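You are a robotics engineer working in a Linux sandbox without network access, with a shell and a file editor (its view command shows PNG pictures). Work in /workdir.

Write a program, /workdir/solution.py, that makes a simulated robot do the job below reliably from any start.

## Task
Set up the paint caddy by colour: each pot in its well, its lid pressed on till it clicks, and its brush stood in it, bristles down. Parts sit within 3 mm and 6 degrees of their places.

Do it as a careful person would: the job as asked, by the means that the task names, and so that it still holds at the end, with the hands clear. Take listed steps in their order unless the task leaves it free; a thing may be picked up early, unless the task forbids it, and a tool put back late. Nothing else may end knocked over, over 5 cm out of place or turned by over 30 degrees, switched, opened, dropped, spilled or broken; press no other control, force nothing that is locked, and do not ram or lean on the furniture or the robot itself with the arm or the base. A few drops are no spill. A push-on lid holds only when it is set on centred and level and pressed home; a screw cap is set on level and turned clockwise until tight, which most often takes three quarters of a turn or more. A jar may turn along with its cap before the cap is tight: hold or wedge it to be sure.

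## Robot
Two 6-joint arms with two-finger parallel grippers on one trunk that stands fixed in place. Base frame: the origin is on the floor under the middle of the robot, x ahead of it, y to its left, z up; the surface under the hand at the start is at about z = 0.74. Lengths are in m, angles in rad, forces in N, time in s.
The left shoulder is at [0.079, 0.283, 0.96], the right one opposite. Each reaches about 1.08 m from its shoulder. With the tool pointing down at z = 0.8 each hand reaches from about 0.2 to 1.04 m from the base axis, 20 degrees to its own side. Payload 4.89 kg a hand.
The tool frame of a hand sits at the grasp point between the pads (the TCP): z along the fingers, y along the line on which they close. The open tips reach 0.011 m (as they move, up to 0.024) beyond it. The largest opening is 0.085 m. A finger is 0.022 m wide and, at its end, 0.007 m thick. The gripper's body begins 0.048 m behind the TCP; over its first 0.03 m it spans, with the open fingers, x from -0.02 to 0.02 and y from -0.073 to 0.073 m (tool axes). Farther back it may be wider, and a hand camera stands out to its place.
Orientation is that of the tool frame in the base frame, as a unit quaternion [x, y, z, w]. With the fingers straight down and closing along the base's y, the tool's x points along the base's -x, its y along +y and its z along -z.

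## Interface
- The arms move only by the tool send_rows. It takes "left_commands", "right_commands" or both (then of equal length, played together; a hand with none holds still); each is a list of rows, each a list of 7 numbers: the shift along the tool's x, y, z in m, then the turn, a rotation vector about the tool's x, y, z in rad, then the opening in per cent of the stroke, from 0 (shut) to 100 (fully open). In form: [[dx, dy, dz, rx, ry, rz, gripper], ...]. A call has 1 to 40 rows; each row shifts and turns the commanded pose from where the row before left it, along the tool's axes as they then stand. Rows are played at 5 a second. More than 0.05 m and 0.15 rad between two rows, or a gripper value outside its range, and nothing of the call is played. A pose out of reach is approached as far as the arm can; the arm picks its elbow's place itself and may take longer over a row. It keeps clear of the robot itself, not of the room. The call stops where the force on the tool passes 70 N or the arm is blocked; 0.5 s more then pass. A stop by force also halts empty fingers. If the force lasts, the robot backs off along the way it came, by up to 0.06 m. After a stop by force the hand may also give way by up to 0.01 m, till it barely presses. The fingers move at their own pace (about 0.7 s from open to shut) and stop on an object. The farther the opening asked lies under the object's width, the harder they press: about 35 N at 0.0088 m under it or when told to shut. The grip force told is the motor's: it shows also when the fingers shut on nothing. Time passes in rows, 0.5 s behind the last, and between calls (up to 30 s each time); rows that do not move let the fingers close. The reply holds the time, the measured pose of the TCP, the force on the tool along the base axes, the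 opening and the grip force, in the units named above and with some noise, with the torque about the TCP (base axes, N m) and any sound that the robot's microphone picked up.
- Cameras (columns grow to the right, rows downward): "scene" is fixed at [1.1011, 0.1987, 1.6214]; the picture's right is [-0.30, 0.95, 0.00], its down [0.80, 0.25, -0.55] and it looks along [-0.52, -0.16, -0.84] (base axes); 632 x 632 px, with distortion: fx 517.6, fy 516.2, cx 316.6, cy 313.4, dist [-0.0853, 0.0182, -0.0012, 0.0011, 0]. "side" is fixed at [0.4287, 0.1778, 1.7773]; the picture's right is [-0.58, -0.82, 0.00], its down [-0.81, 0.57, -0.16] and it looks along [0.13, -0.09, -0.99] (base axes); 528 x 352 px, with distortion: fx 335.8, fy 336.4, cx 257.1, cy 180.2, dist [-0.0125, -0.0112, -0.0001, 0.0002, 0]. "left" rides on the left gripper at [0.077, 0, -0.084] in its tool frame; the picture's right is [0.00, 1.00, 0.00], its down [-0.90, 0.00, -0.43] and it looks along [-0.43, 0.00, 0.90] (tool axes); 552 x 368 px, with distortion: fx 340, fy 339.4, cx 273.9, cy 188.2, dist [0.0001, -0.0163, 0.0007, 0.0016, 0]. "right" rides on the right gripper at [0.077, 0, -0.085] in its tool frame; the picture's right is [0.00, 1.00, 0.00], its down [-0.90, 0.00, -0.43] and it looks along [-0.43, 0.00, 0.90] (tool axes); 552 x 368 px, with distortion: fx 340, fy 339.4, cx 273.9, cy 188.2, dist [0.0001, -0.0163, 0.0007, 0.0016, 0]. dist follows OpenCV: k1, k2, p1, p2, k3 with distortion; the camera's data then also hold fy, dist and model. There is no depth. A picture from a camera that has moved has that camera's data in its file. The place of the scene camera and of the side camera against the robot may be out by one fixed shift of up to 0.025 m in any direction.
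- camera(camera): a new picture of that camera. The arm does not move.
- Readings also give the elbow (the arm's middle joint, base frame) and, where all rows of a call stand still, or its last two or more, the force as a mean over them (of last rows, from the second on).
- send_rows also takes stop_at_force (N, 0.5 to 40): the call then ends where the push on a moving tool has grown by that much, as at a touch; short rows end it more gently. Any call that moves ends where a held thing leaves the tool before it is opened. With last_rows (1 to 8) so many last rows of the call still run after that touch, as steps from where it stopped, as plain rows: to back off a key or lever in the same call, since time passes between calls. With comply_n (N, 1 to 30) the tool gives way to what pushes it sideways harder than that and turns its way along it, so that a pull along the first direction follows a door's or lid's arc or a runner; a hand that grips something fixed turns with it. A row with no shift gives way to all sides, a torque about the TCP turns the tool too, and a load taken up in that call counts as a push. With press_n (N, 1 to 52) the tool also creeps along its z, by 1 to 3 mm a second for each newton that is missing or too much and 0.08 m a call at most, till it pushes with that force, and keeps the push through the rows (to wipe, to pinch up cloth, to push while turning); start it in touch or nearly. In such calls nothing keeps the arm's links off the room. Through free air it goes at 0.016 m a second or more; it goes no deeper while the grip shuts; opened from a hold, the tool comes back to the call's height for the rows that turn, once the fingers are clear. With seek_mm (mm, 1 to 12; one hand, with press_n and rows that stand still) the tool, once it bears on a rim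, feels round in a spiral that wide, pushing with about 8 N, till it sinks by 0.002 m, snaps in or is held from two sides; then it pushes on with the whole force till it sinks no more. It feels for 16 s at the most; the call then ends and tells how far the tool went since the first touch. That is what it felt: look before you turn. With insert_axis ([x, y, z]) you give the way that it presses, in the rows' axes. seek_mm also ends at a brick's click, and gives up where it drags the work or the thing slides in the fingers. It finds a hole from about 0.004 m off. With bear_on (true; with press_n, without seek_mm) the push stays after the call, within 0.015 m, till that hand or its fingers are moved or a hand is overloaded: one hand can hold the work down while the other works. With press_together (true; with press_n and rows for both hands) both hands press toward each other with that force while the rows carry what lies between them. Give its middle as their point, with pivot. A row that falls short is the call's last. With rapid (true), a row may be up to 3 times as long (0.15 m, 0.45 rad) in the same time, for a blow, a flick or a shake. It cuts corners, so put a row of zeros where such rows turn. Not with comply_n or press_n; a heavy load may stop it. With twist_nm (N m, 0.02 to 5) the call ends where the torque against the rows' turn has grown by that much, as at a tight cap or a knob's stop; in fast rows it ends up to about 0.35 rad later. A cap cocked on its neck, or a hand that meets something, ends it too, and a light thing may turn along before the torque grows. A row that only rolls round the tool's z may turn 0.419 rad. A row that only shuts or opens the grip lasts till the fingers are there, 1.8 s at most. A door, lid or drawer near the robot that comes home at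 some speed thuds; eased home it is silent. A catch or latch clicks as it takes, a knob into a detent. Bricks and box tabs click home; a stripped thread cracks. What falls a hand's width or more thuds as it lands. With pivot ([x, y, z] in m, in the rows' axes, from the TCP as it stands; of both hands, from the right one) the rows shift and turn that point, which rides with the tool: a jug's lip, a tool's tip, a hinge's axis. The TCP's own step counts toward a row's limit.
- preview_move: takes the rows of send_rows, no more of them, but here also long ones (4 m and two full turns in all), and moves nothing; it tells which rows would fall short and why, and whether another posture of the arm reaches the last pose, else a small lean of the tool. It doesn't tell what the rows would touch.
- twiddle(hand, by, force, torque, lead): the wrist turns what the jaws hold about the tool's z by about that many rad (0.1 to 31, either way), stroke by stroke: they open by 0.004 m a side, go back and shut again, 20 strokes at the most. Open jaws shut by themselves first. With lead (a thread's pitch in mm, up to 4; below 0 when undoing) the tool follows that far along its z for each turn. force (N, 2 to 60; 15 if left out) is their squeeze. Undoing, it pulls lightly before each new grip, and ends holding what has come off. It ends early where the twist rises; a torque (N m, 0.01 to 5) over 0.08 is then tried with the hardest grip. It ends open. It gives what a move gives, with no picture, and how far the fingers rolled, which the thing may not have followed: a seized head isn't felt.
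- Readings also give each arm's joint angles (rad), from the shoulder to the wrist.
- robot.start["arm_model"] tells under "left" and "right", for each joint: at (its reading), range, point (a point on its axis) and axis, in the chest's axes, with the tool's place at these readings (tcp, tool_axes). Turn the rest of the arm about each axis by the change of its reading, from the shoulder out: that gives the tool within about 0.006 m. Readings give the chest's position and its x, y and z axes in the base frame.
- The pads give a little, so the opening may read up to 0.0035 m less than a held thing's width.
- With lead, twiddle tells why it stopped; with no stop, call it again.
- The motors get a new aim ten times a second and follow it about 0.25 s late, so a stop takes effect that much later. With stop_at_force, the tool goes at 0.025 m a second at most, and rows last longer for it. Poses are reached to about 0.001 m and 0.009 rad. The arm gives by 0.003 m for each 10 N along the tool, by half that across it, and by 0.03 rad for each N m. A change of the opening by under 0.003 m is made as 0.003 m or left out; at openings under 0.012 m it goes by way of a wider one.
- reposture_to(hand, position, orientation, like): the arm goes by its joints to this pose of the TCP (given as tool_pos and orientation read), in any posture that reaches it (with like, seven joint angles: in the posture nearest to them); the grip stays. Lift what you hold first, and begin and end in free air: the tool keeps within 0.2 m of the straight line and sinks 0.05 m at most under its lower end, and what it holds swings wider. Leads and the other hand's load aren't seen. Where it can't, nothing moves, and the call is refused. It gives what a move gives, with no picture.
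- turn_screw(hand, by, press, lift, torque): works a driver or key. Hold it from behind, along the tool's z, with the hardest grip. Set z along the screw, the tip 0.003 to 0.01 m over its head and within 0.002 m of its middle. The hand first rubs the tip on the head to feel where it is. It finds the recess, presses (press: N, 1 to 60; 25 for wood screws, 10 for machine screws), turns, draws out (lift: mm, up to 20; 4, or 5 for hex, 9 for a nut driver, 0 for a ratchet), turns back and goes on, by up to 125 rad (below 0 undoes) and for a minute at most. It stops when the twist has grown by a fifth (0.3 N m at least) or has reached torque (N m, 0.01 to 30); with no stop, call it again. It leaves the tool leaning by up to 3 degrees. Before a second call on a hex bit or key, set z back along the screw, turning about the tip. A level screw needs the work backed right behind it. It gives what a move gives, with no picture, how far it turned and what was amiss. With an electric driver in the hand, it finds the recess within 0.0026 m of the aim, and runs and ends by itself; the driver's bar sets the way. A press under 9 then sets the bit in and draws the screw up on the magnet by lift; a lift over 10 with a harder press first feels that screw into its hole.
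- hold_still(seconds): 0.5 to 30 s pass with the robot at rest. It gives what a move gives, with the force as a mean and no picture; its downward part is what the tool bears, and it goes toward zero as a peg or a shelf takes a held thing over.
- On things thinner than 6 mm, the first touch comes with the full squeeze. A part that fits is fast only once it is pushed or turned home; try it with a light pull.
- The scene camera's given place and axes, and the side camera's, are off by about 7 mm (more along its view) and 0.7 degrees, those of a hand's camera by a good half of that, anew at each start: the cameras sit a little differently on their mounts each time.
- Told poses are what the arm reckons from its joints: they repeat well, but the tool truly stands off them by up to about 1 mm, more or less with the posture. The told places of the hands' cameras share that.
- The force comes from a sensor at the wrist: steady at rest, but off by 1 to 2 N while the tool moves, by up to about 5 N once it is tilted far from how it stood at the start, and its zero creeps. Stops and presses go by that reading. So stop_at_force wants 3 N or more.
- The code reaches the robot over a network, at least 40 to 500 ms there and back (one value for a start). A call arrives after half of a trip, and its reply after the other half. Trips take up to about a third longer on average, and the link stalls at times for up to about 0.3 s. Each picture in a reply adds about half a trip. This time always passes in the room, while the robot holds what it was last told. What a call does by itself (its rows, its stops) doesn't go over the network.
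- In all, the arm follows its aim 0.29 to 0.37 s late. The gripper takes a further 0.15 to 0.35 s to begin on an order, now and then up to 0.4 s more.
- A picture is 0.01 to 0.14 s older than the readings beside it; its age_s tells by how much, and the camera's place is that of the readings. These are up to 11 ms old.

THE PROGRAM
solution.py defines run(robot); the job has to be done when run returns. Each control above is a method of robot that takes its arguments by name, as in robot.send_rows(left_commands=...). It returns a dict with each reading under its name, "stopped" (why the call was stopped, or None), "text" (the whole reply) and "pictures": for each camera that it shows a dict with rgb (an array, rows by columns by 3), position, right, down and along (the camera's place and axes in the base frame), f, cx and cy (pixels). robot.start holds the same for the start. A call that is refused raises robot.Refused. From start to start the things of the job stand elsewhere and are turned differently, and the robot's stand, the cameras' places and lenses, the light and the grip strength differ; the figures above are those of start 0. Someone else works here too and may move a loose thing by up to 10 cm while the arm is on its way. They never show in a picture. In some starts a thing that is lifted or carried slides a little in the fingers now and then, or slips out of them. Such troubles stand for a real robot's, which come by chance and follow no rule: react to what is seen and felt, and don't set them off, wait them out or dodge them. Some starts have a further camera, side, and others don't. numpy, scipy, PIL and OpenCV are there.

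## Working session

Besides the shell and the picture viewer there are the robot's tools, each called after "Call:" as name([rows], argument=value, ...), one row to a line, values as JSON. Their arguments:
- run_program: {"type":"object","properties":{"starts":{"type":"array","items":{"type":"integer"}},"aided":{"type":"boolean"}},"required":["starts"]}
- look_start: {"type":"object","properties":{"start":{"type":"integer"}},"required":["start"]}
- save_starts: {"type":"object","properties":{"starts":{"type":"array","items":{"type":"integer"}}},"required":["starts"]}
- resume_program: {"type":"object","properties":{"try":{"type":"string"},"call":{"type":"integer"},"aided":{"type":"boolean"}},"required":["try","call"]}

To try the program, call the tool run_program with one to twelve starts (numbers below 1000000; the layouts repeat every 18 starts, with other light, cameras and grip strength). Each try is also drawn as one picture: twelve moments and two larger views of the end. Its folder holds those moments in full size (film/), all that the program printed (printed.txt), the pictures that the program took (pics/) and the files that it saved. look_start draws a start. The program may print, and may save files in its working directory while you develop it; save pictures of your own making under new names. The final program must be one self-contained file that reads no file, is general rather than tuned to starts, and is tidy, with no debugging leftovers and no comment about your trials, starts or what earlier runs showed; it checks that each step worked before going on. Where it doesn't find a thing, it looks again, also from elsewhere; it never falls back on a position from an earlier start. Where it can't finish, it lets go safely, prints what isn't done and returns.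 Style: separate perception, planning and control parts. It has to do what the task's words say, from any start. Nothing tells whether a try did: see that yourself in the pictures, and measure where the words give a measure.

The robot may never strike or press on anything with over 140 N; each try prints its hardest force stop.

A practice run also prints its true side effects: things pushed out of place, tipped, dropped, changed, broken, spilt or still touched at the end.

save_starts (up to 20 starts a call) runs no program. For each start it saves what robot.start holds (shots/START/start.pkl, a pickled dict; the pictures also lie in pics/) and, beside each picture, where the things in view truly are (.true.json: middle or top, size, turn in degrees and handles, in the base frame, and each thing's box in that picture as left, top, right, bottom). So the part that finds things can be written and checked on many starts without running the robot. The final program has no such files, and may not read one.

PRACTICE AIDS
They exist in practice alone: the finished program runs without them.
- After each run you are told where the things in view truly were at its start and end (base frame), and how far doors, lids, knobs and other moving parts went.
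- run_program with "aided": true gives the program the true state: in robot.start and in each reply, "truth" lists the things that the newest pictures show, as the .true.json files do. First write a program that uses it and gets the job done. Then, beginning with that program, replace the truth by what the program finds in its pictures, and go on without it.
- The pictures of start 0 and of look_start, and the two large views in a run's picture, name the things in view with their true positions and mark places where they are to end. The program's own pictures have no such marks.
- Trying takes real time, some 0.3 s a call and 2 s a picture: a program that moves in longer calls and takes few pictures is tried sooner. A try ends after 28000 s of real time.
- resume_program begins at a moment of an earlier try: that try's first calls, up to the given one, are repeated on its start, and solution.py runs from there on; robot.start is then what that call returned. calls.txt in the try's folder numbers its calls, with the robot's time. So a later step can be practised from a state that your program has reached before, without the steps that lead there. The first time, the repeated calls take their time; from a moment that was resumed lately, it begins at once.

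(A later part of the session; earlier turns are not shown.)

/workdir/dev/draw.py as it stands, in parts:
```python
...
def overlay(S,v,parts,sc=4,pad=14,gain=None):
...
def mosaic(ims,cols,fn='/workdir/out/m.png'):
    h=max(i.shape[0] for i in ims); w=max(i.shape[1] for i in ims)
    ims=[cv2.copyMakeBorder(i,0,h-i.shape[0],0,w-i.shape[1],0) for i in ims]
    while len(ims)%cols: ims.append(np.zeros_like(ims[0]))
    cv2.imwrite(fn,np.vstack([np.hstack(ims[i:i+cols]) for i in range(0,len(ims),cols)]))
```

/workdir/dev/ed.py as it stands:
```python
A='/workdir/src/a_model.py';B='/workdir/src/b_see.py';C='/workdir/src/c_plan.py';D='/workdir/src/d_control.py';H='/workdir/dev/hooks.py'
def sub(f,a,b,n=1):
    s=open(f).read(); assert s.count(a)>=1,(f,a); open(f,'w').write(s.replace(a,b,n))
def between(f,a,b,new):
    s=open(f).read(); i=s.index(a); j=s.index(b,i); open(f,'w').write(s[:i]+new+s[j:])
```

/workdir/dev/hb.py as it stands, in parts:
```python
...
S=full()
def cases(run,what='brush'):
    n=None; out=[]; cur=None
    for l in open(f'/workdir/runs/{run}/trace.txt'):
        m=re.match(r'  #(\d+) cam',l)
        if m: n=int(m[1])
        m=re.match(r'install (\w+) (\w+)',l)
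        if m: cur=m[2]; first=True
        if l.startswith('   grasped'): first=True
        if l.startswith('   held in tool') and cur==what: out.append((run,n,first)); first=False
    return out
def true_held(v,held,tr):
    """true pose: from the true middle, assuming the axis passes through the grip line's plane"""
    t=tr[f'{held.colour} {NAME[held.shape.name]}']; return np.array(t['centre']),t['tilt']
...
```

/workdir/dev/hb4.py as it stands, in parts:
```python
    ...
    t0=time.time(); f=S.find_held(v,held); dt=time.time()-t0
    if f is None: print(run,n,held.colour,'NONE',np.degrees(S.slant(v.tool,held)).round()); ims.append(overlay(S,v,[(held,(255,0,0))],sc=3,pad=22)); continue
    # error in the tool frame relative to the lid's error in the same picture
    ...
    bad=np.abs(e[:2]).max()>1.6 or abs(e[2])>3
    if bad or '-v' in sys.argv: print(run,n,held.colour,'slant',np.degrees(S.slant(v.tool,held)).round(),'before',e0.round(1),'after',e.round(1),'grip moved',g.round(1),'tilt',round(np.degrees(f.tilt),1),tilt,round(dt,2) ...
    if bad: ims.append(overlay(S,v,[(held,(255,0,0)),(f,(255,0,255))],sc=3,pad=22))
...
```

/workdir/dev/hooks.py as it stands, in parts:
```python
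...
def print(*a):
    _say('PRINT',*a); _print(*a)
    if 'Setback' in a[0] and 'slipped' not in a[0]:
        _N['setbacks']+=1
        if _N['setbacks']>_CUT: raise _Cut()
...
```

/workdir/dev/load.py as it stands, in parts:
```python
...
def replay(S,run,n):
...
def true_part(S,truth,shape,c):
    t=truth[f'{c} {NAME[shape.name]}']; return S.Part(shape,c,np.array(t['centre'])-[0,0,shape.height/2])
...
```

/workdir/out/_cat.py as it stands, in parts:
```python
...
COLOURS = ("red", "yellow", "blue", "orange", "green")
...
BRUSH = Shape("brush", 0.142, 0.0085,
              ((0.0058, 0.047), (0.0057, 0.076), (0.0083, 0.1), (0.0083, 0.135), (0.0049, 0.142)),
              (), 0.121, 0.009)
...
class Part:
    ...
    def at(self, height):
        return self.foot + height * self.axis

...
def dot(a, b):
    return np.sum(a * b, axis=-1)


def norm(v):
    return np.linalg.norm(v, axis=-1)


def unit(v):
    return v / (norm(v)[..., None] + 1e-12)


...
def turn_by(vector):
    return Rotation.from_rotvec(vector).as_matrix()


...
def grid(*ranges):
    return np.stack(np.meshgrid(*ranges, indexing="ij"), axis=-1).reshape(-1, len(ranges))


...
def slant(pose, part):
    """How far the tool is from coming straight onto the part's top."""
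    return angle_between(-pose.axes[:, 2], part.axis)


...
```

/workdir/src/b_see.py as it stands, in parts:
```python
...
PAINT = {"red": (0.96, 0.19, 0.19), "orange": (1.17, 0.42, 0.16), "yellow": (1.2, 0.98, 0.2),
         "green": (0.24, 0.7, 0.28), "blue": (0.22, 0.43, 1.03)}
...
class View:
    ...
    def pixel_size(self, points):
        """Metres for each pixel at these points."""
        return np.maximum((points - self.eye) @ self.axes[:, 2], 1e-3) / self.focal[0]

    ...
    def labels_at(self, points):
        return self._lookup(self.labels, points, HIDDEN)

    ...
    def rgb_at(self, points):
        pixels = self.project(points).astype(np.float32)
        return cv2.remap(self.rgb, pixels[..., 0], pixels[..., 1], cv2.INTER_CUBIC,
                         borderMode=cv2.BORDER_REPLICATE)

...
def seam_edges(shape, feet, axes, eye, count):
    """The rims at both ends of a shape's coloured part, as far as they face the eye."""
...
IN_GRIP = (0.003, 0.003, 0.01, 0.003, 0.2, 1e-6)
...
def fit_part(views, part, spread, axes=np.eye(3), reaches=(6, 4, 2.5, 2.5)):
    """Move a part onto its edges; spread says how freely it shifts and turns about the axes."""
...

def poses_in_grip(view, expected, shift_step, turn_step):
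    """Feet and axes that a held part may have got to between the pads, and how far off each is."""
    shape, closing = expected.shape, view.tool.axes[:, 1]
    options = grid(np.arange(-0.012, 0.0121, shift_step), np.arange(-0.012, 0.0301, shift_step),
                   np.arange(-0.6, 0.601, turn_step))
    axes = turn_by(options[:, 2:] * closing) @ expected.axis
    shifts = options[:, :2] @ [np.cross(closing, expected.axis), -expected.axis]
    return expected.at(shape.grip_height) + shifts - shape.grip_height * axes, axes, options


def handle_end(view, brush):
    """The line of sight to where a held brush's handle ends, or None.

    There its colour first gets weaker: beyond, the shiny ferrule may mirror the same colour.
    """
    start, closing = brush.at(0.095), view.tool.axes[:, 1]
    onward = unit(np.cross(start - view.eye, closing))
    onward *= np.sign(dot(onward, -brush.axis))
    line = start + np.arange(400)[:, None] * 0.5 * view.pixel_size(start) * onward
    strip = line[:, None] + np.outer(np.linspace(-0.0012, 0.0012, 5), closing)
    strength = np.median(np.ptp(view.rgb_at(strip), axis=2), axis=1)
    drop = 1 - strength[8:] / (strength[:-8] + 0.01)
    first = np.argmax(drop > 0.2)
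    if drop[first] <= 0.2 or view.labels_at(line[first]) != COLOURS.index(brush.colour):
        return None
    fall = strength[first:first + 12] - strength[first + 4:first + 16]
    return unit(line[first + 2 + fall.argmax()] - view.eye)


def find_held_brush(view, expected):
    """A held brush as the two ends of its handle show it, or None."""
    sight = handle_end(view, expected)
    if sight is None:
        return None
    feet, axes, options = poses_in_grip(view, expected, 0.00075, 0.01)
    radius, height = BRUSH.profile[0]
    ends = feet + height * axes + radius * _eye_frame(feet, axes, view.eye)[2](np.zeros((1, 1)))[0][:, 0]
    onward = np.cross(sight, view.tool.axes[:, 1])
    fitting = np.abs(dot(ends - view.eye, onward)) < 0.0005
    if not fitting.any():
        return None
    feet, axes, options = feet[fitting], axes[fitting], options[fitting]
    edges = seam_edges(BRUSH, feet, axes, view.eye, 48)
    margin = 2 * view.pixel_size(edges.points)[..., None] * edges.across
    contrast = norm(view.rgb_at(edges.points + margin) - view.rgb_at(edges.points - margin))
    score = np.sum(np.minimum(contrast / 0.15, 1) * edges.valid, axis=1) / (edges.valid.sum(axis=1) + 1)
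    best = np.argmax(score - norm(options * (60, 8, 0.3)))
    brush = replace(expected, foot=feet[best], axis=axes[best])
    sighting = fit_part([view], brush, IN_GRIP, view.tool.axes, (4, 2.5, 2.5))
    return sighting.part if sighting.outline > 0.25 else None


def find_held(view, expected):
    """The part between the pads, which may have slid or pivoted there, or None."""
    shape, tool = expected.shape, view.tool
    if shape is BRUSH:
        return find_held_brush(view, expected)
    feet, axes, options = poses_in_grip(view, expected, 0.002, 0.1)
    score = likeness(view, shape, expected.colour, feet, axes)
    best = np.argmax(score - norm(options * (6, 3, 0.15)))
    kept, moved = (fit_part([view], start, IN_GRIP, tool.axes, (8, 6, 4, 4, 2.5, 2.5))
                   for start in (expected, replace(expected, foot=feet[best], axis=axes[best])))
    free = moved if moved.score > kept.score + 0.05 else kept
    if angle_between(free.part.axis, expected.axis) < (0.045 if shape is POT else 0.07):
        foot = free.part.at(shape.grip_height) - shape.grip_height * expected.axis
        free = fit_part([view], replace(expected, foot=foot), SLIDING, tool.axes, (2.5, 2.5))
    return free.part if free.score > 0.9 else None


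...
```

View /workdir/out/m.png

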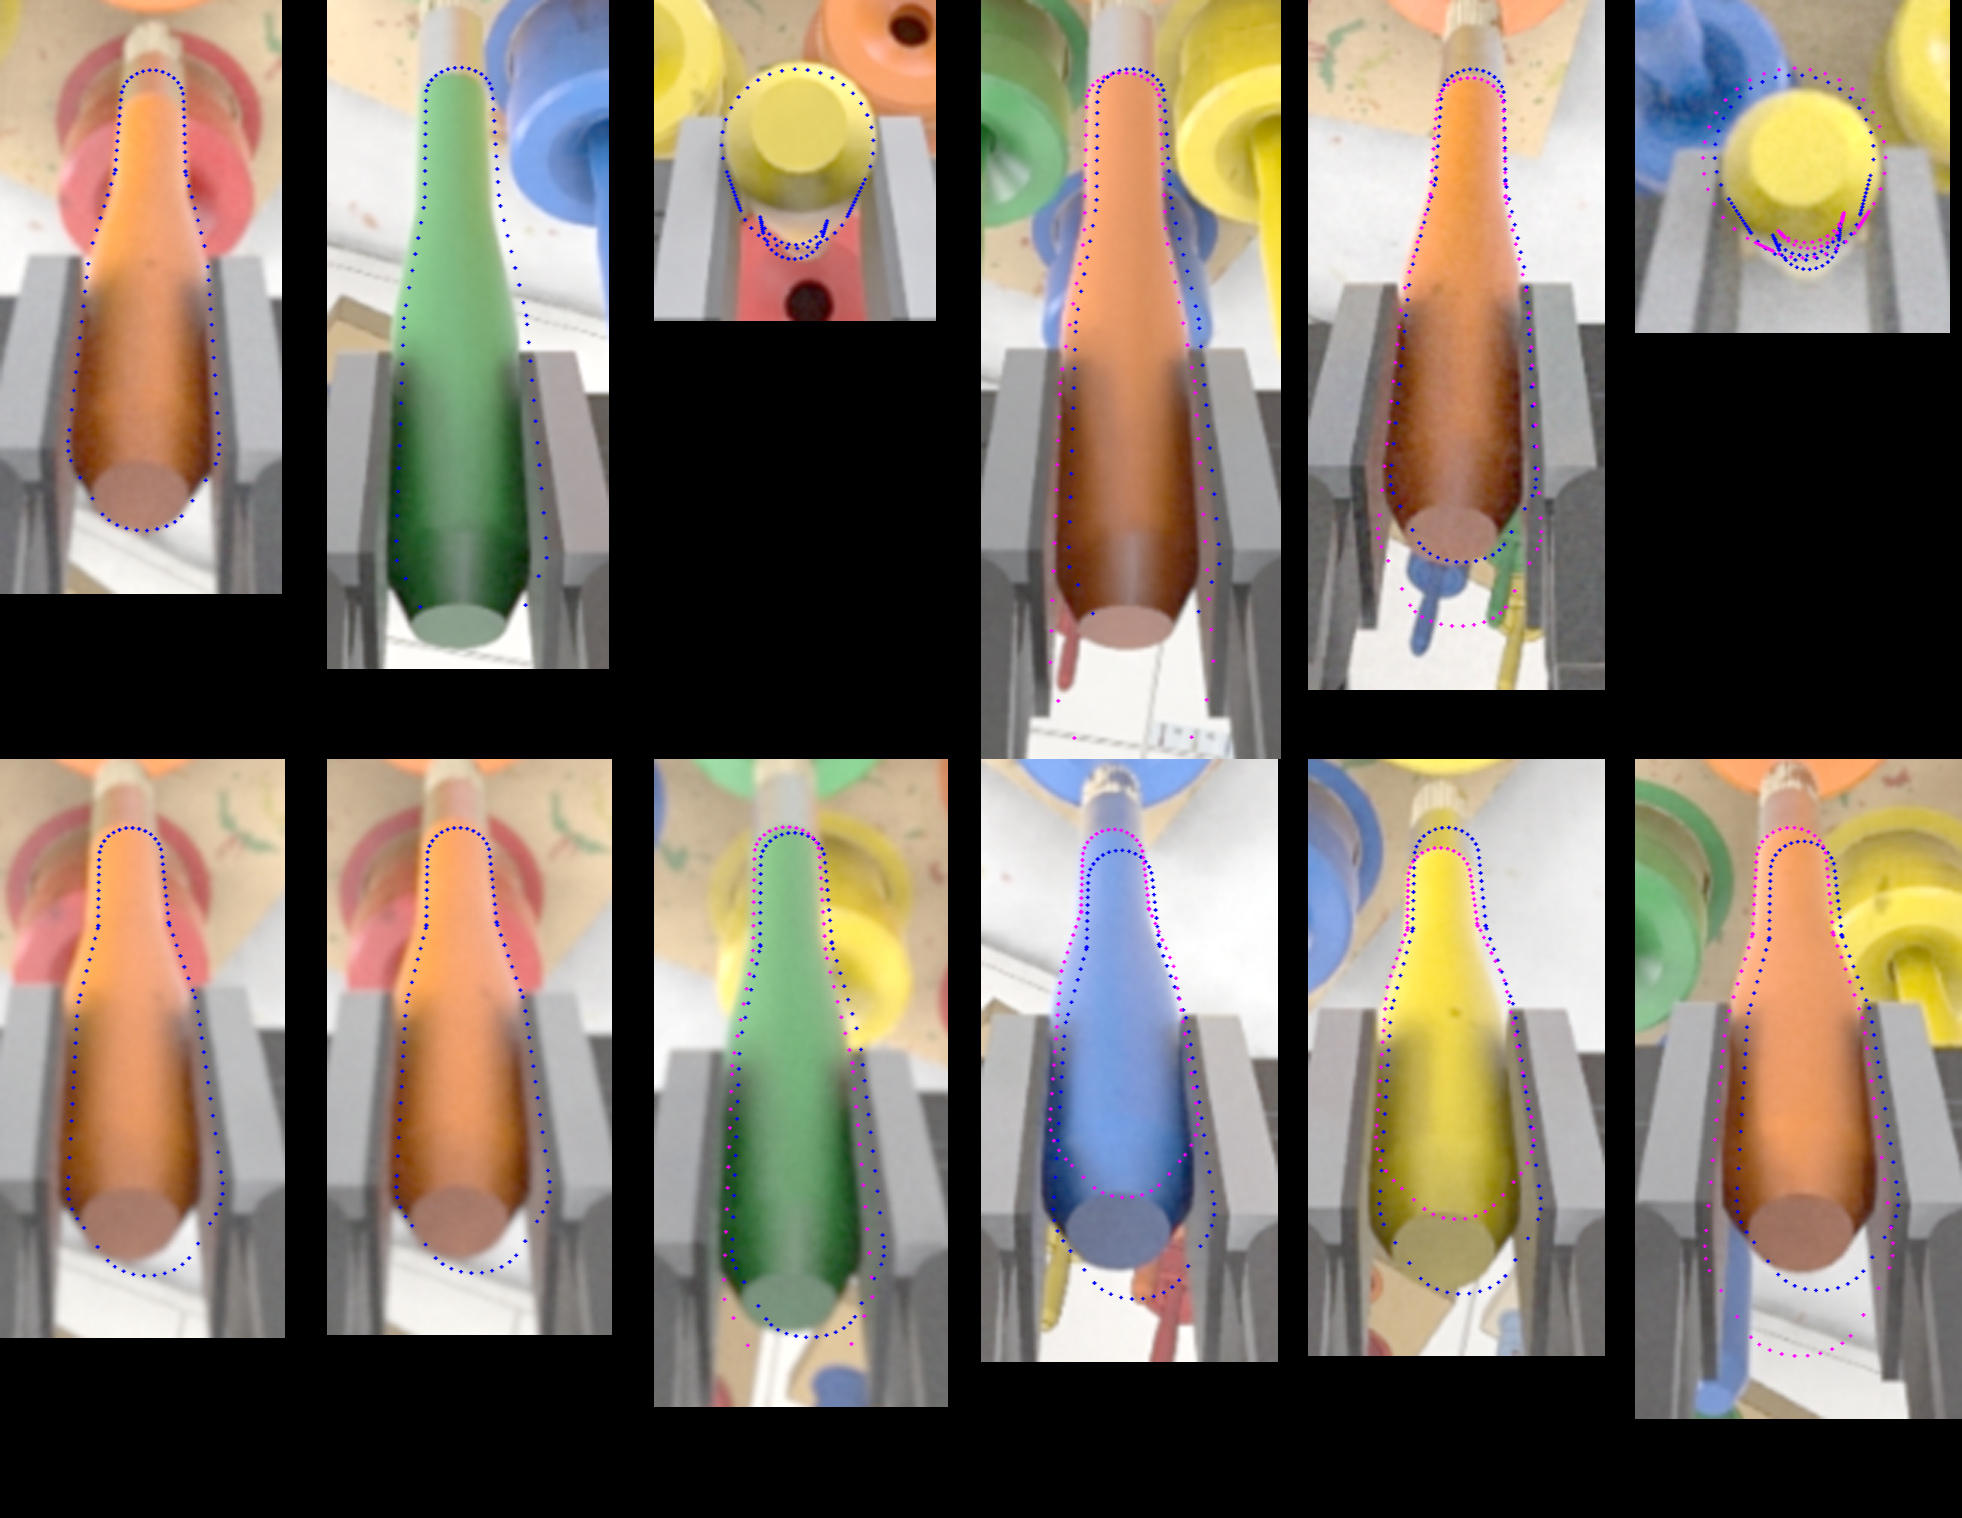

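```bash
cd /workdir/dev; python - <<'E'
from ed import *
between(B,'def poses_in_grip','def handle_end','''def poses_in_grip(view, expected, options):
    """Feet and axes of a held part after some shifts (across, sideways and down) and pivots."""
    shape, closing = expected.shape, view.tool.axes[:, 1]
    axes = turn_by(options[:, 3:] * closing) @ expected.axis
    shifts = options[:, :3] @ [np.cross(closing, expected.axis), closing, -expected.axis]
    return expected.at(shape.grip_height) + shifts - shape.grip_height * axes, axes


''')
between(B,'    feet, axes, options = poses_in_grip(view, expected, 0.00075, 0.01)','def find_held(','''    options = grid([0], np.arange(-0.003, 0.0031, 0.0005), np.arange(-0.016, 0.0301, 0.0005),
                   np.arange(-0.6, 0.601, 0.01))
    feet, axes = poses_in_grip(view, expected, options)
    radius, height = BRUSH.profile[0]
    ends = feet + height * axes + radius * unit(np.cross(axes, np.cross(view.eye - feet, axes)))
    fitting = np.abs(dot(ends - view.eye, np.cross(sight, view.tool.axes[:, 1]))) < 0.0004
    if not fitting.any():
        return None
    feet, axes, options = feet[fitting], axes[fitting], options[fitting]
    edges = seam_edges(BRUSH, feet, axes, view.eye, 48)
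    margin = 2 * view.pixel_size(edges.points)[..., None] * edges.across
    inner, outer = view.rgb_at(edges.points - margin), view.rgb_at(edges.points + margin)
    shown = np.minimum(norm(outer - inner) / 0.12, 1) * (tinted(inner, expected.colour) | tinted(outer, expected.colour))
    score = np.sum(shown * edges.valid, axis=1) / np.maximum(edges.valid.sum(axis=1), 10)
    best = np.argmax(score - norm(options * (0, 30, 8, 0.3)))
    brush = replace(expected, foot=feet[best], axis=axes[best])
    DBG[:] = score[best], options[best]
    return fit_part([view], brush, IN_GRIP, view.tool.axes, (3, 2.5)).part if score[best] > 0.6 else None


DBG = []


def tinted(rgb, colour):
    """Whether these pixel values have a colour's hue, however pale or dark they are."""
    tint, paint = rgb - rgb.mean(axis=-1, keepdims=True), PAINT[colour] - np.mean(PAINT[colour])
    return (dot(unit(tint), unit(paint)) > 0.9) & (norm(tint) > 0.08 * norm(rgb))


''')
sub(B,'''    feet, axes, options = poses_in_grip(view, expected, 0.002, 0.1)
''','''    options = grid(np.arange(-0.012, 0.013, 0.002), [0], np.arange(-0.012, 0.025, 0.002),
                   np.arange(-0.6, 0.61, 0.1))
    feet, axes = poses_in_grip(view, expected, options)
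''')
sub(B,'norm(options * (6, 3, 0.15))','norm(options * (6, 0, 3, 0.15))')
E
sed -i 's/tilt,round(dt,2))/tilt,round(dt,2),np.round(S.DBG[0],2))/; s/.round()); ims.append/.round(),S.DBG); ims.append/' hb4.py; python hb4.py -v
```

```text
018_start36 414 blue slant 0.0 before [ 1.   1.2 -0.5] after [-0.4  0.5 -0.1] grip moved [-1.7 -0.4  0.4] tilt 0.1 0 0.07 0.97
018_start36 439 yellow slant 1.0 before [-0.4  1.2  0.7] after [-1.2  0.7  1.5] grip moved [-0.7 -0.2  0.8] tilt 0.5 1 0.06 0.99
018_start36 464 red slant 0.0 before [ 1.7  0.9 -0.6] after [ 0.1  0.3 -0.5] grip moved [-1.4 -0.2  0.1] tilt 0.7 1 0.07 1.0
018_start36 490 green slant 0.0 before [0.7 0.6 0.2] after [-0.4  0.3  1.1] grip moved [-1.3 -0.5  0.9] tilt 0.3 0 0.07 0.96
018_start36 514 orange slant 3.0 before [-4.4  0.3  0.3] after [-1.6  0.   1.3] grip moved [ 0.1 -0.2  0.9] tilt 3.3 3 0.07 1.0
018_start36 832 orange slant 4.0 before [ 1.2 -0.6 -0.3] after [ 0.2 -0.5 -0.1] grip moved [-1.4  0.1  0.2] tilt 0.7 1 0.07 1.0
018_start37 370 blue slant 0.0 before [ 3.2  0.4 -0.1] after [0.8 0.6 0.3] grip moved [-2.3  0.1  0.4] tilt 0.4 1 0.07 0.99
018_start37 396 yellow slant 2.0 before [-1.6 -1.  -0.5] after [-0.2 -0.1  0.9] grip moved [-1.1  0.7  1.3] tilt 2.8 2 0.07 0.98
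018_start37 482 red slant 0.0 before [ 2.  -0.5 -0.1] after [0.1 0.1 0.1] grip moved [-2.2  0.5  0.3] tilt 0.3 1 0.07 0.99
018_start37 506 green slant 0.0 before [ 1.2 -0.5  0.2] after [ 0.6 -0.1  0.5] grip moved [-0.5  0.8  0.3] tilt 0.5 1 0.07 0.89
018_start37 530 orange slant 3.0 before [-2.4 -0.3  0.6] after [ 0.  -0.   1.1] grip moved [-0.   0.3  0.5] tilt 2.9 3 0.07 0.99
018_start37 671 orange slant 3.0 before [ 0.   0.6 -0.5] after [-0.6  0.3  0.3] grip moved [-0.9  0.1  0.8] tilt 0.6 0 0.07 1.0
018_start38 436 blue slant 17.0 before [1.5 1.1 0.2] after [-0.1  0.   1. ] grip moved [-1.6 -1.3  0.8] tilt 0.5 1 0.07 1.0
018_start38 461 green NONE 17.0 [np.float64(1.0), array([ 0.00000000e+00, -1.00000000e-03,  1.38777878e-17,  5.55111512e-16])]
018_start38 551 yellow slant 44.0 before [ 2.5 -1.8  1.7] after [-3.7 -1.8 17.1] grip moved [-0.7  0.1 15.1] tilt 6.2 1 0.05 0.9
018_start38 701 orange slant 17.0 before [0.1 1.1 0.6] after [-0.2 -0.6  1.7] grip moved [-0.8 -2.   1. ] tilt 0.8 0 0.07 0.99
018_start38 727 red slant 9.0 before [ 0.7  0.9 -0.7] after [ 0.1 -0.5  0.7] grip moved [-1.  -1.6  1.4] tilt 0.4 0 0.07 0.95
018_start39 410 red slant 0.0 before [ 2.1 -0.  -0. ] after [-0.5 -0.2  2.3] grip moved [-3.1 -0.6  2.3] tilt 0.8 0 0.08 1.0
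018_start39 435 orange slant 9.0 before [-0.7  0.5 -0. ] after [-0.2 -0.2  1.2] grip moved [-0.9 -1.   1.2] tilt 1.6 1 0.08 0.96
018_start39 460 yellow slant 3.0 before [-2.   0.1 -0.2] after [-1.2 -0.5  1.9] grip moved [-2.1 -1.   2. ] tilt 3.2 3 0.07 0.92
018_start39 575 green slant 0.0 before [ 1.1 -0.6  0.3] after [-0.8 -0.8  1.7] grip moved [-2.3 -0.5  1.3] tilt 0.6 0 0.07 0.97
018_start39 599 blue slant 0.0 before [-0.4 -0.1  0.5] after [-0.7 -0.4  1.7] grip moved [-0.7 -0.8  1.2] tilt 0.5 0 0.07 0.99
018_start40 373 blue slant 0.0 before [ 2.8  1.  -0.4] after [-0.6  0.7 -0. ] grip moved [-3.2 -0.4  0.3] tilt 0.5 1 0.07 0.99
018_start40 399 yellow slant 0.0 before [1.4 0.6 0.7] after [-0.   0.2  1.1] grip moved [-1.1 -0.2  0.4] tilt 0.5 1 0.07 1.0
018_start40 432 red slant 1.0 before [ 1.4  0.8 -0. ] after [ 0.5 -0.4  0.7] grip moved [-1.1 -1.1  0.8] tilt 0.1 0 0.07 0.99
018_start40 458 green slant 0.0 before [-0.2  0.1  0.4] after [-1.  -0.   1.2] grip moved [-1.1 -0.3  0.8] tilt 0.4 1 0.08 0.97
018_start40 485 orange slant 0.0 before [-0.3 -0.3 -0.3] after [-0.5 -0.4  0.6] grip moved [-0.8 -0.2  0.8] tilt 0.8 0 0.07 1.0
018_start41 407 green slant 1.0 before [ 2.  -0.9  0.2] after [ 0.7 -0.4 -0. ] grip moved [-1.2  0.2 -0.2] tilt 0.6 1 0.07 0.96
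018_start41 433 orange slant 0.0 before [ 1.9 -0.6  0.2] after [0.  0.1 1.1] grip moved [-2.2  0.4  1. ] tilt 0.5 0 0.08 1.0
018_start41 457 blue slant 0.0 before [ 1.2 -0.9  0.4] after [-0.2 -0.5  0.2] grip moved [-1.5  0.3 -0.2] tilt 0.5 1 0.07 0.98
018_start41 482 yellow slant 0.0 before [-0.4  0.3  0.7] after [-1.5  0.7  1.8] grip moved [-1.4  0.3  1. ] tilt 0.3 0 0.07 0.98
018_start41 613 yellow slant 0.0 before [-0.3 -0.5  0.4] after [-0.5 -0.2  0.5] grip moved [-0.6  0.2  0.1] tilt 0.5 1 0.06 0.99
018_start41 748 yellow slant 0.0 before [0.1 0.3 0.6] after [-0.9  0.8  1.4] grip moved [-1.   0.4  0.7] tilt 0.1 1 0.07 0.98
018_start41 881 yellow slant 0.0 before [-0.1 -0.   0.4] after [-0.7  0.   1.4] grip moved [-1. -0.  1.] tilt 0.8 0 0.06 0.99
018_start41 1011 yellow slant 1.0 before [-0.6 -0.1  0.5] after [-0.8  0.7  0.8] grip moved [-0.3  0.7  0.3] tilt 0.4 1 0.06 0.99
018_start41 1133 red slant 1.0 before [ 0.8 -0.8  0.6] after [ 0.4 -0.1  0.5] grip moved [-0.5  0.4 -0. ] tilt 0.0 1 0.06 0.98
018_start41 1187 yellow slant 0.0 before [-0.6 -0.3  2.1] after [-1.2  0.4  1.4] grip moved [-1.   0.5 -0.7] tilt 0.9 0 0.06 0.99
018_start41 1339 yellow slant 3.0 before [-3.2 -0.5 -0.3] after [-0.9  0.1  0.8] grip moved [-0.4  0.5  1. ] tilt 3.1 2 0.06 0.98
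018_start41 1382 yellow slant 43.0 before [-1.4 -0.3  3.5] after [-2.   0.2  1.5] grip moved [ 0.8  0.6 -2. ] tilt 1.7 1 0.04 0.97
018_start42 408 red slant 8.0 before [0.6 1.  0.2] after [ 0.9 -0.5 -0.1] grip moved [ 0.5 -1.7 -0.3] tilt 0.3 0 0.07 1.0
018_start42 434 yellow slant 8.0 before [-0.3  1.6 -0.1] after [ 0.4  0.3 -0.6] grip moved [ 0.9 -1.7 -0.5] tilt 0.6 1 0.06 0.98
018_start42 458 blue slant 0.0 before [-0.5  1.7 -0.4] after [-0.   0.3  0.2] grip moved [ 0.1 -1.8  0.6] tilt 0.8 1 0.06 0.94
018_start42 485 orange slant 0.0 before [1.5 1.6 0.4] after [ 0.6 -0.   0. ] grip moved [-1.5 -1.8 -0.3] tilt 0.8 1 0.06 0.99
018_start42 642 orange slant 1.0 before [1.8 1.8 0.3] after [-0.1  0.4  0.5] grip moved [-2.2 -1.6  0.3] tilt 0.4 1 0.06 0.99
018_start42 667 green slant 9.0 before [ 2.2  1.7 -0.4] after [ 1.6  0.  -1.1] grip moved [ 0.  -1.9 -0.7] tilt 0.7 1 0.06 0.94
018_start43 390 blue slant 0.0 before [3.7 0.9 0.3] after [-0.  -0.6  0.1] grip moved [-3.5 -1.6 -0.2] tilt 0.4 0 0.06 1.0
018_start43 415 green slant 0.0 before [ 3.3  1.2 -0.1] after [ 0.3 -0.2  0.3] grip moved [-3.2 -1.5  0.5] tilt 0.3 0 0.06 0.95
018_start43 444 yellow slant 2.0 before [-3.3  1.7  0.4] after [-0.9  0.3  1.1] grip moved [-0.2 -1.7  0.6] tilt 3.4 3 0.06 0.99
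018_start43 528 orange slant 0.0 before [ 2.5  1.6 -0. ] after [-0.9 -0.5  1.4] grip moved [-3.5 -2.   1.4] tilt 0.2 0 0.06 1.0
018_start43 553 red slant 1.0 before [1.3 0.9 0.1] after [ 0.1 -0.2  0.6] grip moved [-1.  -1.4  0.5] tilt 0.3 1 0.06 1.0
018_start44 395 red slant 9.0 before [-2.7  0.7  0.1] after [-0.1  0.   0.5] grip moved [ 1.8 -0.8  0.4] tilt 1.0 1 0.06 0.98
018_start44 422 orange slant 20.0 before [-4.6  1.  -0.2] after [-0.2  0.5  0. ] grip moved [ 1.3 -0.7  0.2] tilt 3.4 3 0.06 1.0
018_start44 448 yellow slant 0.0 before [-1.4  1.3 -0.4] after [-1.   0.5  1.4] grip moved [ 0.  -1.   1.8] tilt 0.4 0 0.06 0.98
018_start44 558 green slant 1.0 before [-1.1  1.7  0.1] after [-0.6  0.6  0.9] grip moved [ 0.3 -1.2  0.8] tilt 0.5 0 0.06 0.94
018_start44 584 blue slant 1.0 before [0.4 0.4 0.1] after [-0.7 -0.5  0.7] grip moved [-1.1 -1.2  0.6] tilt 0.5 1 0.06 0.98
018_start45 371 blue slant 8.0 before [-0.7  0.7 -0.4] after [ 0.2  0.3 -0.3] grip moved [ 0.9 -0.8  0.2] tilt 0.8 1 0.07 0.97
018_start45 399 green slant 1.0 before [-2.8  0.1  0.3] after [-0.2  0.   0.7] grip moved [ 1.4 -0.6  0.4] tilt 1.8 1 0.06 0.89
018_start45 424 yellow slant 2.0 before [-3.2  0.9  0.1] after [-0.6 -0.1 -0.1] grip moved [ 0.4 -1.2 -0.3] tilt 2.5 2 0.06 0.99
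018_start45 450 orange slant 0.0 before [-2.8  0.7  0.1] after [-0.9 -0.3  0.1] grip moved [ 1.8 -1.2  0. ] tilt 0.2 1 0.06 0.98
018_start45 474 red slant 0.0 before [1.5 0.9 0. ] after [ 0.5  0.2 -0.8] grip moved [-0.8 -0.8 -0.8] tilt 0.3 1 0.06 1.0
018_start46 421 red slant 17.0 before [-2.8 -0.2 -0.7] after [-0.8  0.8  1. ] grip moved [2.  1.3 1.7] tilt 0.1 0 0.06 1.0
018_start46 446 yellow slant 26.0 before [-2.5 -0.8 -0.8] after [-0.2 -0.2  0.3] grip moved [2.4 0.6 1.1] tilt 0.3 1 0.07 1.0
018_start46 472 blue slant 26.0 before [ 0.5 -1.5 -0.3] after [-0.5  0.1  1.3] grip moved [-1.4  1.3  1.5] tilt 0.3 0 0.06 1.0
018_start46 498 orange slant 17.0 before [-0.5 -1.1 -0.4] after [-0.2 -0.4  1.1] grip moved [0.3 1.1 1.5] tilt 0.4 1 0.06 1.0
018_start46 522 green slant 17.0 before [-0.4 -0.7 -0.4] after [0.2 0.3 0.7] grip moved [0.9 1.4 1. ] tilt 0.7 1 0.06 1.0
018_start47 409 red slant 8.0 before [ 0.6  0.5 -1.1] after [ 0.9 -0.  -1.1] grip moved [ 0.1 -1.  -0.1] tilt 0.7 0 0.06 0.98
018_start47 435 orange slant 11.0 before [-3.6  0.8 -0.8] after [ 0.3 -0.3 -0.9] grip moved [ 1.3 -0.9 -0.2] tilt 3.0 3 0.06 0.98
018_start47 459 yellow slant 1.0 before [-0.4 -0.4  0.3] after [-0.2 -0.7  0.5] grip moved [ 0.3 -0.8  0.2] tilt 0.5 1 0.06 0.99
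018_start47 493 green slant 1.0 before [-0.7  1.   0.3] after [0.2 0.4 0.1] grip moved [ 1.2 -1.1 -0.2] tilt 0.6 1 0.06 0.93
018_start47 518 blue slant 0.0 before [0.9 0.4 0. ] after [ 0.7 -0.3 -0.5] grip moved [ 0.1 -0.9 -0.5] tilt 0.4 1 0.06 0.98
69 [-0.21  0.    0.68] [0.66 0.46 0.79]
```

```bash
cd /workdir/dev; python - <<'E'
from ed import *
sub(B,'''    strength = np.median(np.ptp(view.rgb_at(strip), axis=2), axis=1)
''','''    rgb = np.median(view.rgb_at(strip), axis=1)
    strength = np.ptp(rgb, axis=1)
''')
sub(B,'''view.labels_at(line[first]) != COLOURS.index(brush.colour):''','''not tinted(rgb[first], brush.colour):''')
E
ls ../runs | tr '\n' ' '; cat > hb5.py <<'E'
from hb import *
import cv2,os
runs=[r for r in sorted(os.listdir('/workdir/runs')) if os.path.exists(f'/workdir/runs/{r}/views.pkl') and r>=sys.argv[1]]
res=[];ims=[]
for r in runs:
  for run,n,first in cases(r):
    try: v,held,tr=replay(S,run,n)
    except Exception as e: print(run,n,'ERR',e); break
    c,tilt=true_held(v,held,tr)
    f=S.find_held(v,held)
    if f is None: print(run,n,held.colour,'NONE',np.degrees(S.slant(v.tool,held)).round(),S.DBG[0]); ims.append(overlay(S,v,[(held,(255,0,0))],sc=3,pad=22)); continue
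    side=v.tool.axes[:,1]; fw=np.cross(side,S.UP); M=np.array([fw,side,S.UP])
    lid=true_part(S,tr,S.LID,held.colour)
    fl=S.fit_part([v],lid,S.STANDING); le=fl.part.middle-lid.middle
    e=M@(f.middle-c-le)*1e3; e0=M@(held.middle-c-le)*1e3
    res.append(e)
    bad=np.abs(e[:2]).max()>2 or abs(e[2])>3.5 or abs(np.degrees(f.tilt)-tilt)>2
    if bad: print(run,n,held.colour,'slant',np.degrees(S.slant(v.tool,held)).round(),'before',e0.round(1),'after',e.round(1),'tilt',round(np.degrees(f.tilt),1),tilt,np.round(S.DBG[0],2),'lid',round(fl.score,2))
    if bad: ims.append(overlay(S,v,[(held,(255,0,0)),(f,(255,0,255))],sc=3,pad=22))
res=np.array(res); print(len(res),np.median(res,0).round(2),(1.48*np.median(np.abs(res-np.median(res,0)),0)).round(2))
if ims: mosaic(ims[::max(1,len(ims)//12)][:12],6)
E
python hb5.py 010
```

```text
002_start0 003_start0 004_start0 005_start0 006_start0 007_start0 009_start0 009_start10 009_start12 009_start14 009_start15 009_start2 009_start3 009_start8 010_start0 011_start0 012_start0 013_start0 014_start0 015_start1 015_start10 015_start14 015_start2 016_start3 016_start8 017_start3 017_start5 017_start6 017_start8 018_start36 018_start37 018_start38 018_start39 018_start40 018_start41 018_start42 018_start43 018_start44 018_start45 018_start46 018_start47 017_start3 1471 orange slant 37.0 before [-1.2 -0.5 -0.3] after [-2.2 -0.6  1.9] tilt 2.8 0 1.0 lid 1.55
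017_start5 1006 yellow slant 43.0 before [-0.9 -1.8 -6.1] after [-5.4 -0.3  2.4] tilt 4.4 0 0.91 lid 1.66
017_start5 1017 yellow slant 43.0 before [-0.5 -1.2 -6.2] after [-5.2  0.1  1.4] tilt 4.5 0 0.86 lid 1.63
017_start5 1028 yellow slant 43.0 before [-0.5 -1.4 -6. ] after [-3.4 -0.8 14.2] tilt 4.3 1 0.92 lid 1.67
018_start38 461 green NONE 17.0 1.0
018_start38 551 yellow slant 44.0 before [ 2.5 -1.8  1.7] after [-3.7 -1.8 17.1] tilt 6.2 1 0.9 lid 1.57
018_start38 651 yellow slant 44.0 before [ 2.7 -0.4  7.4] after [-1.6  0.2 21.1] tilt 5.5 1 0.91 lid 1.62
018_start41 534 yellow slant 3.0 before [-1.8  2.5  4.9] after [-0.7  2.2  1.8] tilt 5.4 6 0.92 lid 0.74
018_start41 550 yellow slant 3.0 before [-6.3 -0.2  5.6] after [-2.  -0.4  0.7] tilt 21.3 21 0.97 lid 0.0
018_start41 576 yellow slant 0.0 before [ 0.5 -0.2 -1.6] after [-2.6 -0.3  1.1] tilt 21.3 21 1.0 lid 0.0
018_start41 618 yellow slant 1.0 before [-2.2 -0.7 -0.3] after [ 4.2 -0.6 -7.3] tilt 23.2 20 0.86 lid 0.0
018_start41 632 yellow slant 0.0 before [-1.7 -0.4 -0.8] after [ 6.5 -0.6 -9.7] tilt 23.1 20 0.91 lid 0.0
018_start41 644 yellow slant 1.0 before [-1.7 -0.  -0.2] after [ 2.8 -0.4 -6.1] tilt 24.0 20 0.88 lid 0.0
018_start41 646 yellow slant 1.0 before [ 2.6  0.4 -1.2] after [  7.5   0.  -10.5] tilt 21.7 20 0.83 lid 0.0
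018_start41 681 yellow slant 1.0 before [-2.9  0.2 -0.8] after [-2. -0. -0.] tilt 20.7 20 0.9 lid 0.0
018_start41 753 yellow slant 0.0 before [-2.4 -0.3 -0.3] after [ 1.2 -1.1 -5.3] tilt 24.6 20 0.87 lid 0.0
018_start41 755 yellow slant 0.0 before [ 2.9 -0.2 -1.3] after [ 6.6 -0.3 -9.3] tilt 22.0 20 0.85 lid 0.0
018_start41 765 yellow slant 0.0 before [-2.1 -0.4  0.3] after [ 1.4 -0.2 -5. ] tilt 23.6 20 0.85 lid 0.0
018_start41 767 yellow slant 0.0 before [ 1.9 -0.5 -2. ] after [ 5.8 -0.3 -9.4] tilt 22.2 20 0.79 lid 0.0
018_start41 780 yellow slant 0.0 before [-0.6  0.5 -1.9] after [  9.7   0.1 -12.5] tilt 21.1 20 0.84 lid 0.0
018_start41 782 yellow slant 0.0 before [ 3.6 -0.  -1.7] after [ 5.  -0.2 -8.1] tilt 23.0 20 0.83 lid 0.0
018_start41 792 yellow slant 3.0 before [-1.9 -0.3  2. ] after [  7.7  -0.4 -10.3] tilt 21.9 20 0.85 lid 0.0
018_start41 794 yellow slant 1.0 before [ 1.5 -0.4 -1.9] after [ 10.2  -0.7 -12.4] tilt 19.9 20 0.81 lid 0.0
018_start41 804 yellow slant 0.0 before [-1.2 -0.1 -0.3] after [  7.5  -0.2 -10. ] tilt 22.1 20 0.87 lid 0.0
018_start41 806 yellow slant 0.0 before [ 3.8  0.6 -1.8] after [ 5.   0.1 -8.2] tilt 22.8 20 0.83 lid 0.0
018_start41 818 yellow slant 0.0 before [-1.2 -0.4  0. ] after [ 4.2 -0.9 -7.3] tilt 23.0 20 0.89 lid 0.0
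018_start41 820 yellow slant 0.0 before [-0.8 -0.  -0.9] after [ 5.7 -0.5 -9.3] tilt 22.8 20 0.88 lid 0.0
018_start41 830 yellow slant 0.0 before [-1.9 -0.2 -0.6] after [-2.3 -0.3  0.3] tilt 21.4 21 1.0 lid 0.0
018_start41 886 yellow slant 3.0 before [-2.8  0.3  1.4] after [-1.  -0.3 -3.3] tilt 25.0 20 0.87 lid 0.0
018_start41 898 yellow slant 2.0 before [-2.4 -0.6  1.8] after [-0.8 -0.9 -2.8] tilt 24.8 20 0.88 lid 0.0
018_start41 922 yellow slant 2.0 before [ 1.2  0.2 -2.5] after [-2.   0.1 -0.2] tilt 19.9 19 0.77 lid 0.0
018_start41 960 yellow slant 0.0 before [-0.5 -0.5  0.9] after [  9.2  -0.6 -12.9] tilt 19.3 18 0.87 lid 0.0
018_start41 972 yellow slant 0.0 before [-3.1 -0.5  4.9] after [ 2.9 -1.7 -6.9] tilt 20.2 16 0.9 lid 0.0
018_start41 974 yellow slant 0.0 before [  9.5   0.5 -11.1] after [  8.7  -0.1 -13.1] tilt 17.9 16 0.87 lid 0.0
018_start41 1016 yellow slant 1.0 before [-2.2 -0.5  0.4] after [ 4.3 -0.8 -7.3] tilt 22.6 19 0.84 lid 0.0
018_start41 1018 yellow slant 1.0 before [ 1.9 -0.8 -2.1] after [ 4.4 -0.8 -7.9] tilt 21.8 19 0.82 lid 0.0
018_start41 1030 yellow slant 1.0 before [-2.2 -0.5 -0.8] after [ 5.7 -0.5 -9.3] tilt 21.7 19 0.89 lid 0.0
018_start41 1032 yellow slant 1.0 before [-0.3 -0.3 -1. ] after [ 0.7 -0.9 -4.7] tilt 23.9 19 0.82 lid 0.0
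018_start41 1045 yellow slant 1.0 before [ 1.  -0.2 -1.6] after [  7.6  -0.9 -10.1] tilt 21.7 20 0.85 lid 0.0
018_start41 1194 yellow slant 0.0 before [-1.1 -0.6 -1.1] after [  7.2  -0.8 -10.8] tilt 21.6 20 0.82 lid 0.0
018_start41 1210 yellow slant 1.0 before [ 0.7  0.3 -1.3] after [  7.8  -0.1 -10.5] tilt 21.7 20 0.88 lid 0.0
018_start41 1225 yellow slant 1.0 before [ 1.1  0.2 -1.2] after [ 5.8 -0.4 -8.2] tilt 22.5 20 0.86 lid 0.0
018_start41 1270 yellow slant 2.0 before [ 1.9 -0.2 -2.8] after [ 11.4  -0.3 -14. ] tilt 19.6 19 0.83 lid 0.0
018_start41 1344 yellow slant 3.0 before [-2.5  0.2  2. ] after [-0.4 -0.4 -3.1] tilt 24.6 20 0.88 lid 0.0
018_start41 1382 yellow slant 43.0 before [-1.4 -0.3  3.5] after [-2.   0.2  1.5] tilt 1.7 1 0.97 lid 1.49
018_start41 1406 yellow slant 47.0 before [ -3.1   1.2 -23.6] after [ -3.5   0.2 -19.2] tilt 0.3 3 0.79 lid 1.65
018_start41 1418 yellow slant 47.0 before [ -4.6  -0.5 -25.9] after [-3.7 -0.7 -9.8] tilt 2.6 4 0.72 lid 1.36
018_start41 1431 yellow slant 47.0 before [ -4.4   0.6 -26.3] after [-20.9   1.8 -23.3] tilt 15.9 3 0.69 lid 1.52
018_start41 1444 yellow slant 47.0 before [ -4.9  -0.7 -26.9] after [ -5.9  -3.1 -13.2] tilt 4.6 4 0.74 lid 1.4
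018_start42 491 orange slant 4.0 before [-3.1 -0.1  9.9] after [-2.7  0.5  2. ] tilt 2.6 4 0.91 lid 1.24
018_start44 504 yellow slant 4.0 before [-4.8 -0.5  9.4] after [-0.1  0.4 -3.7] tilt 1.4 4 0.94 lid 1.26
351 [-0.58  0.04  0.62] [0.68 0.57 0.78]
```

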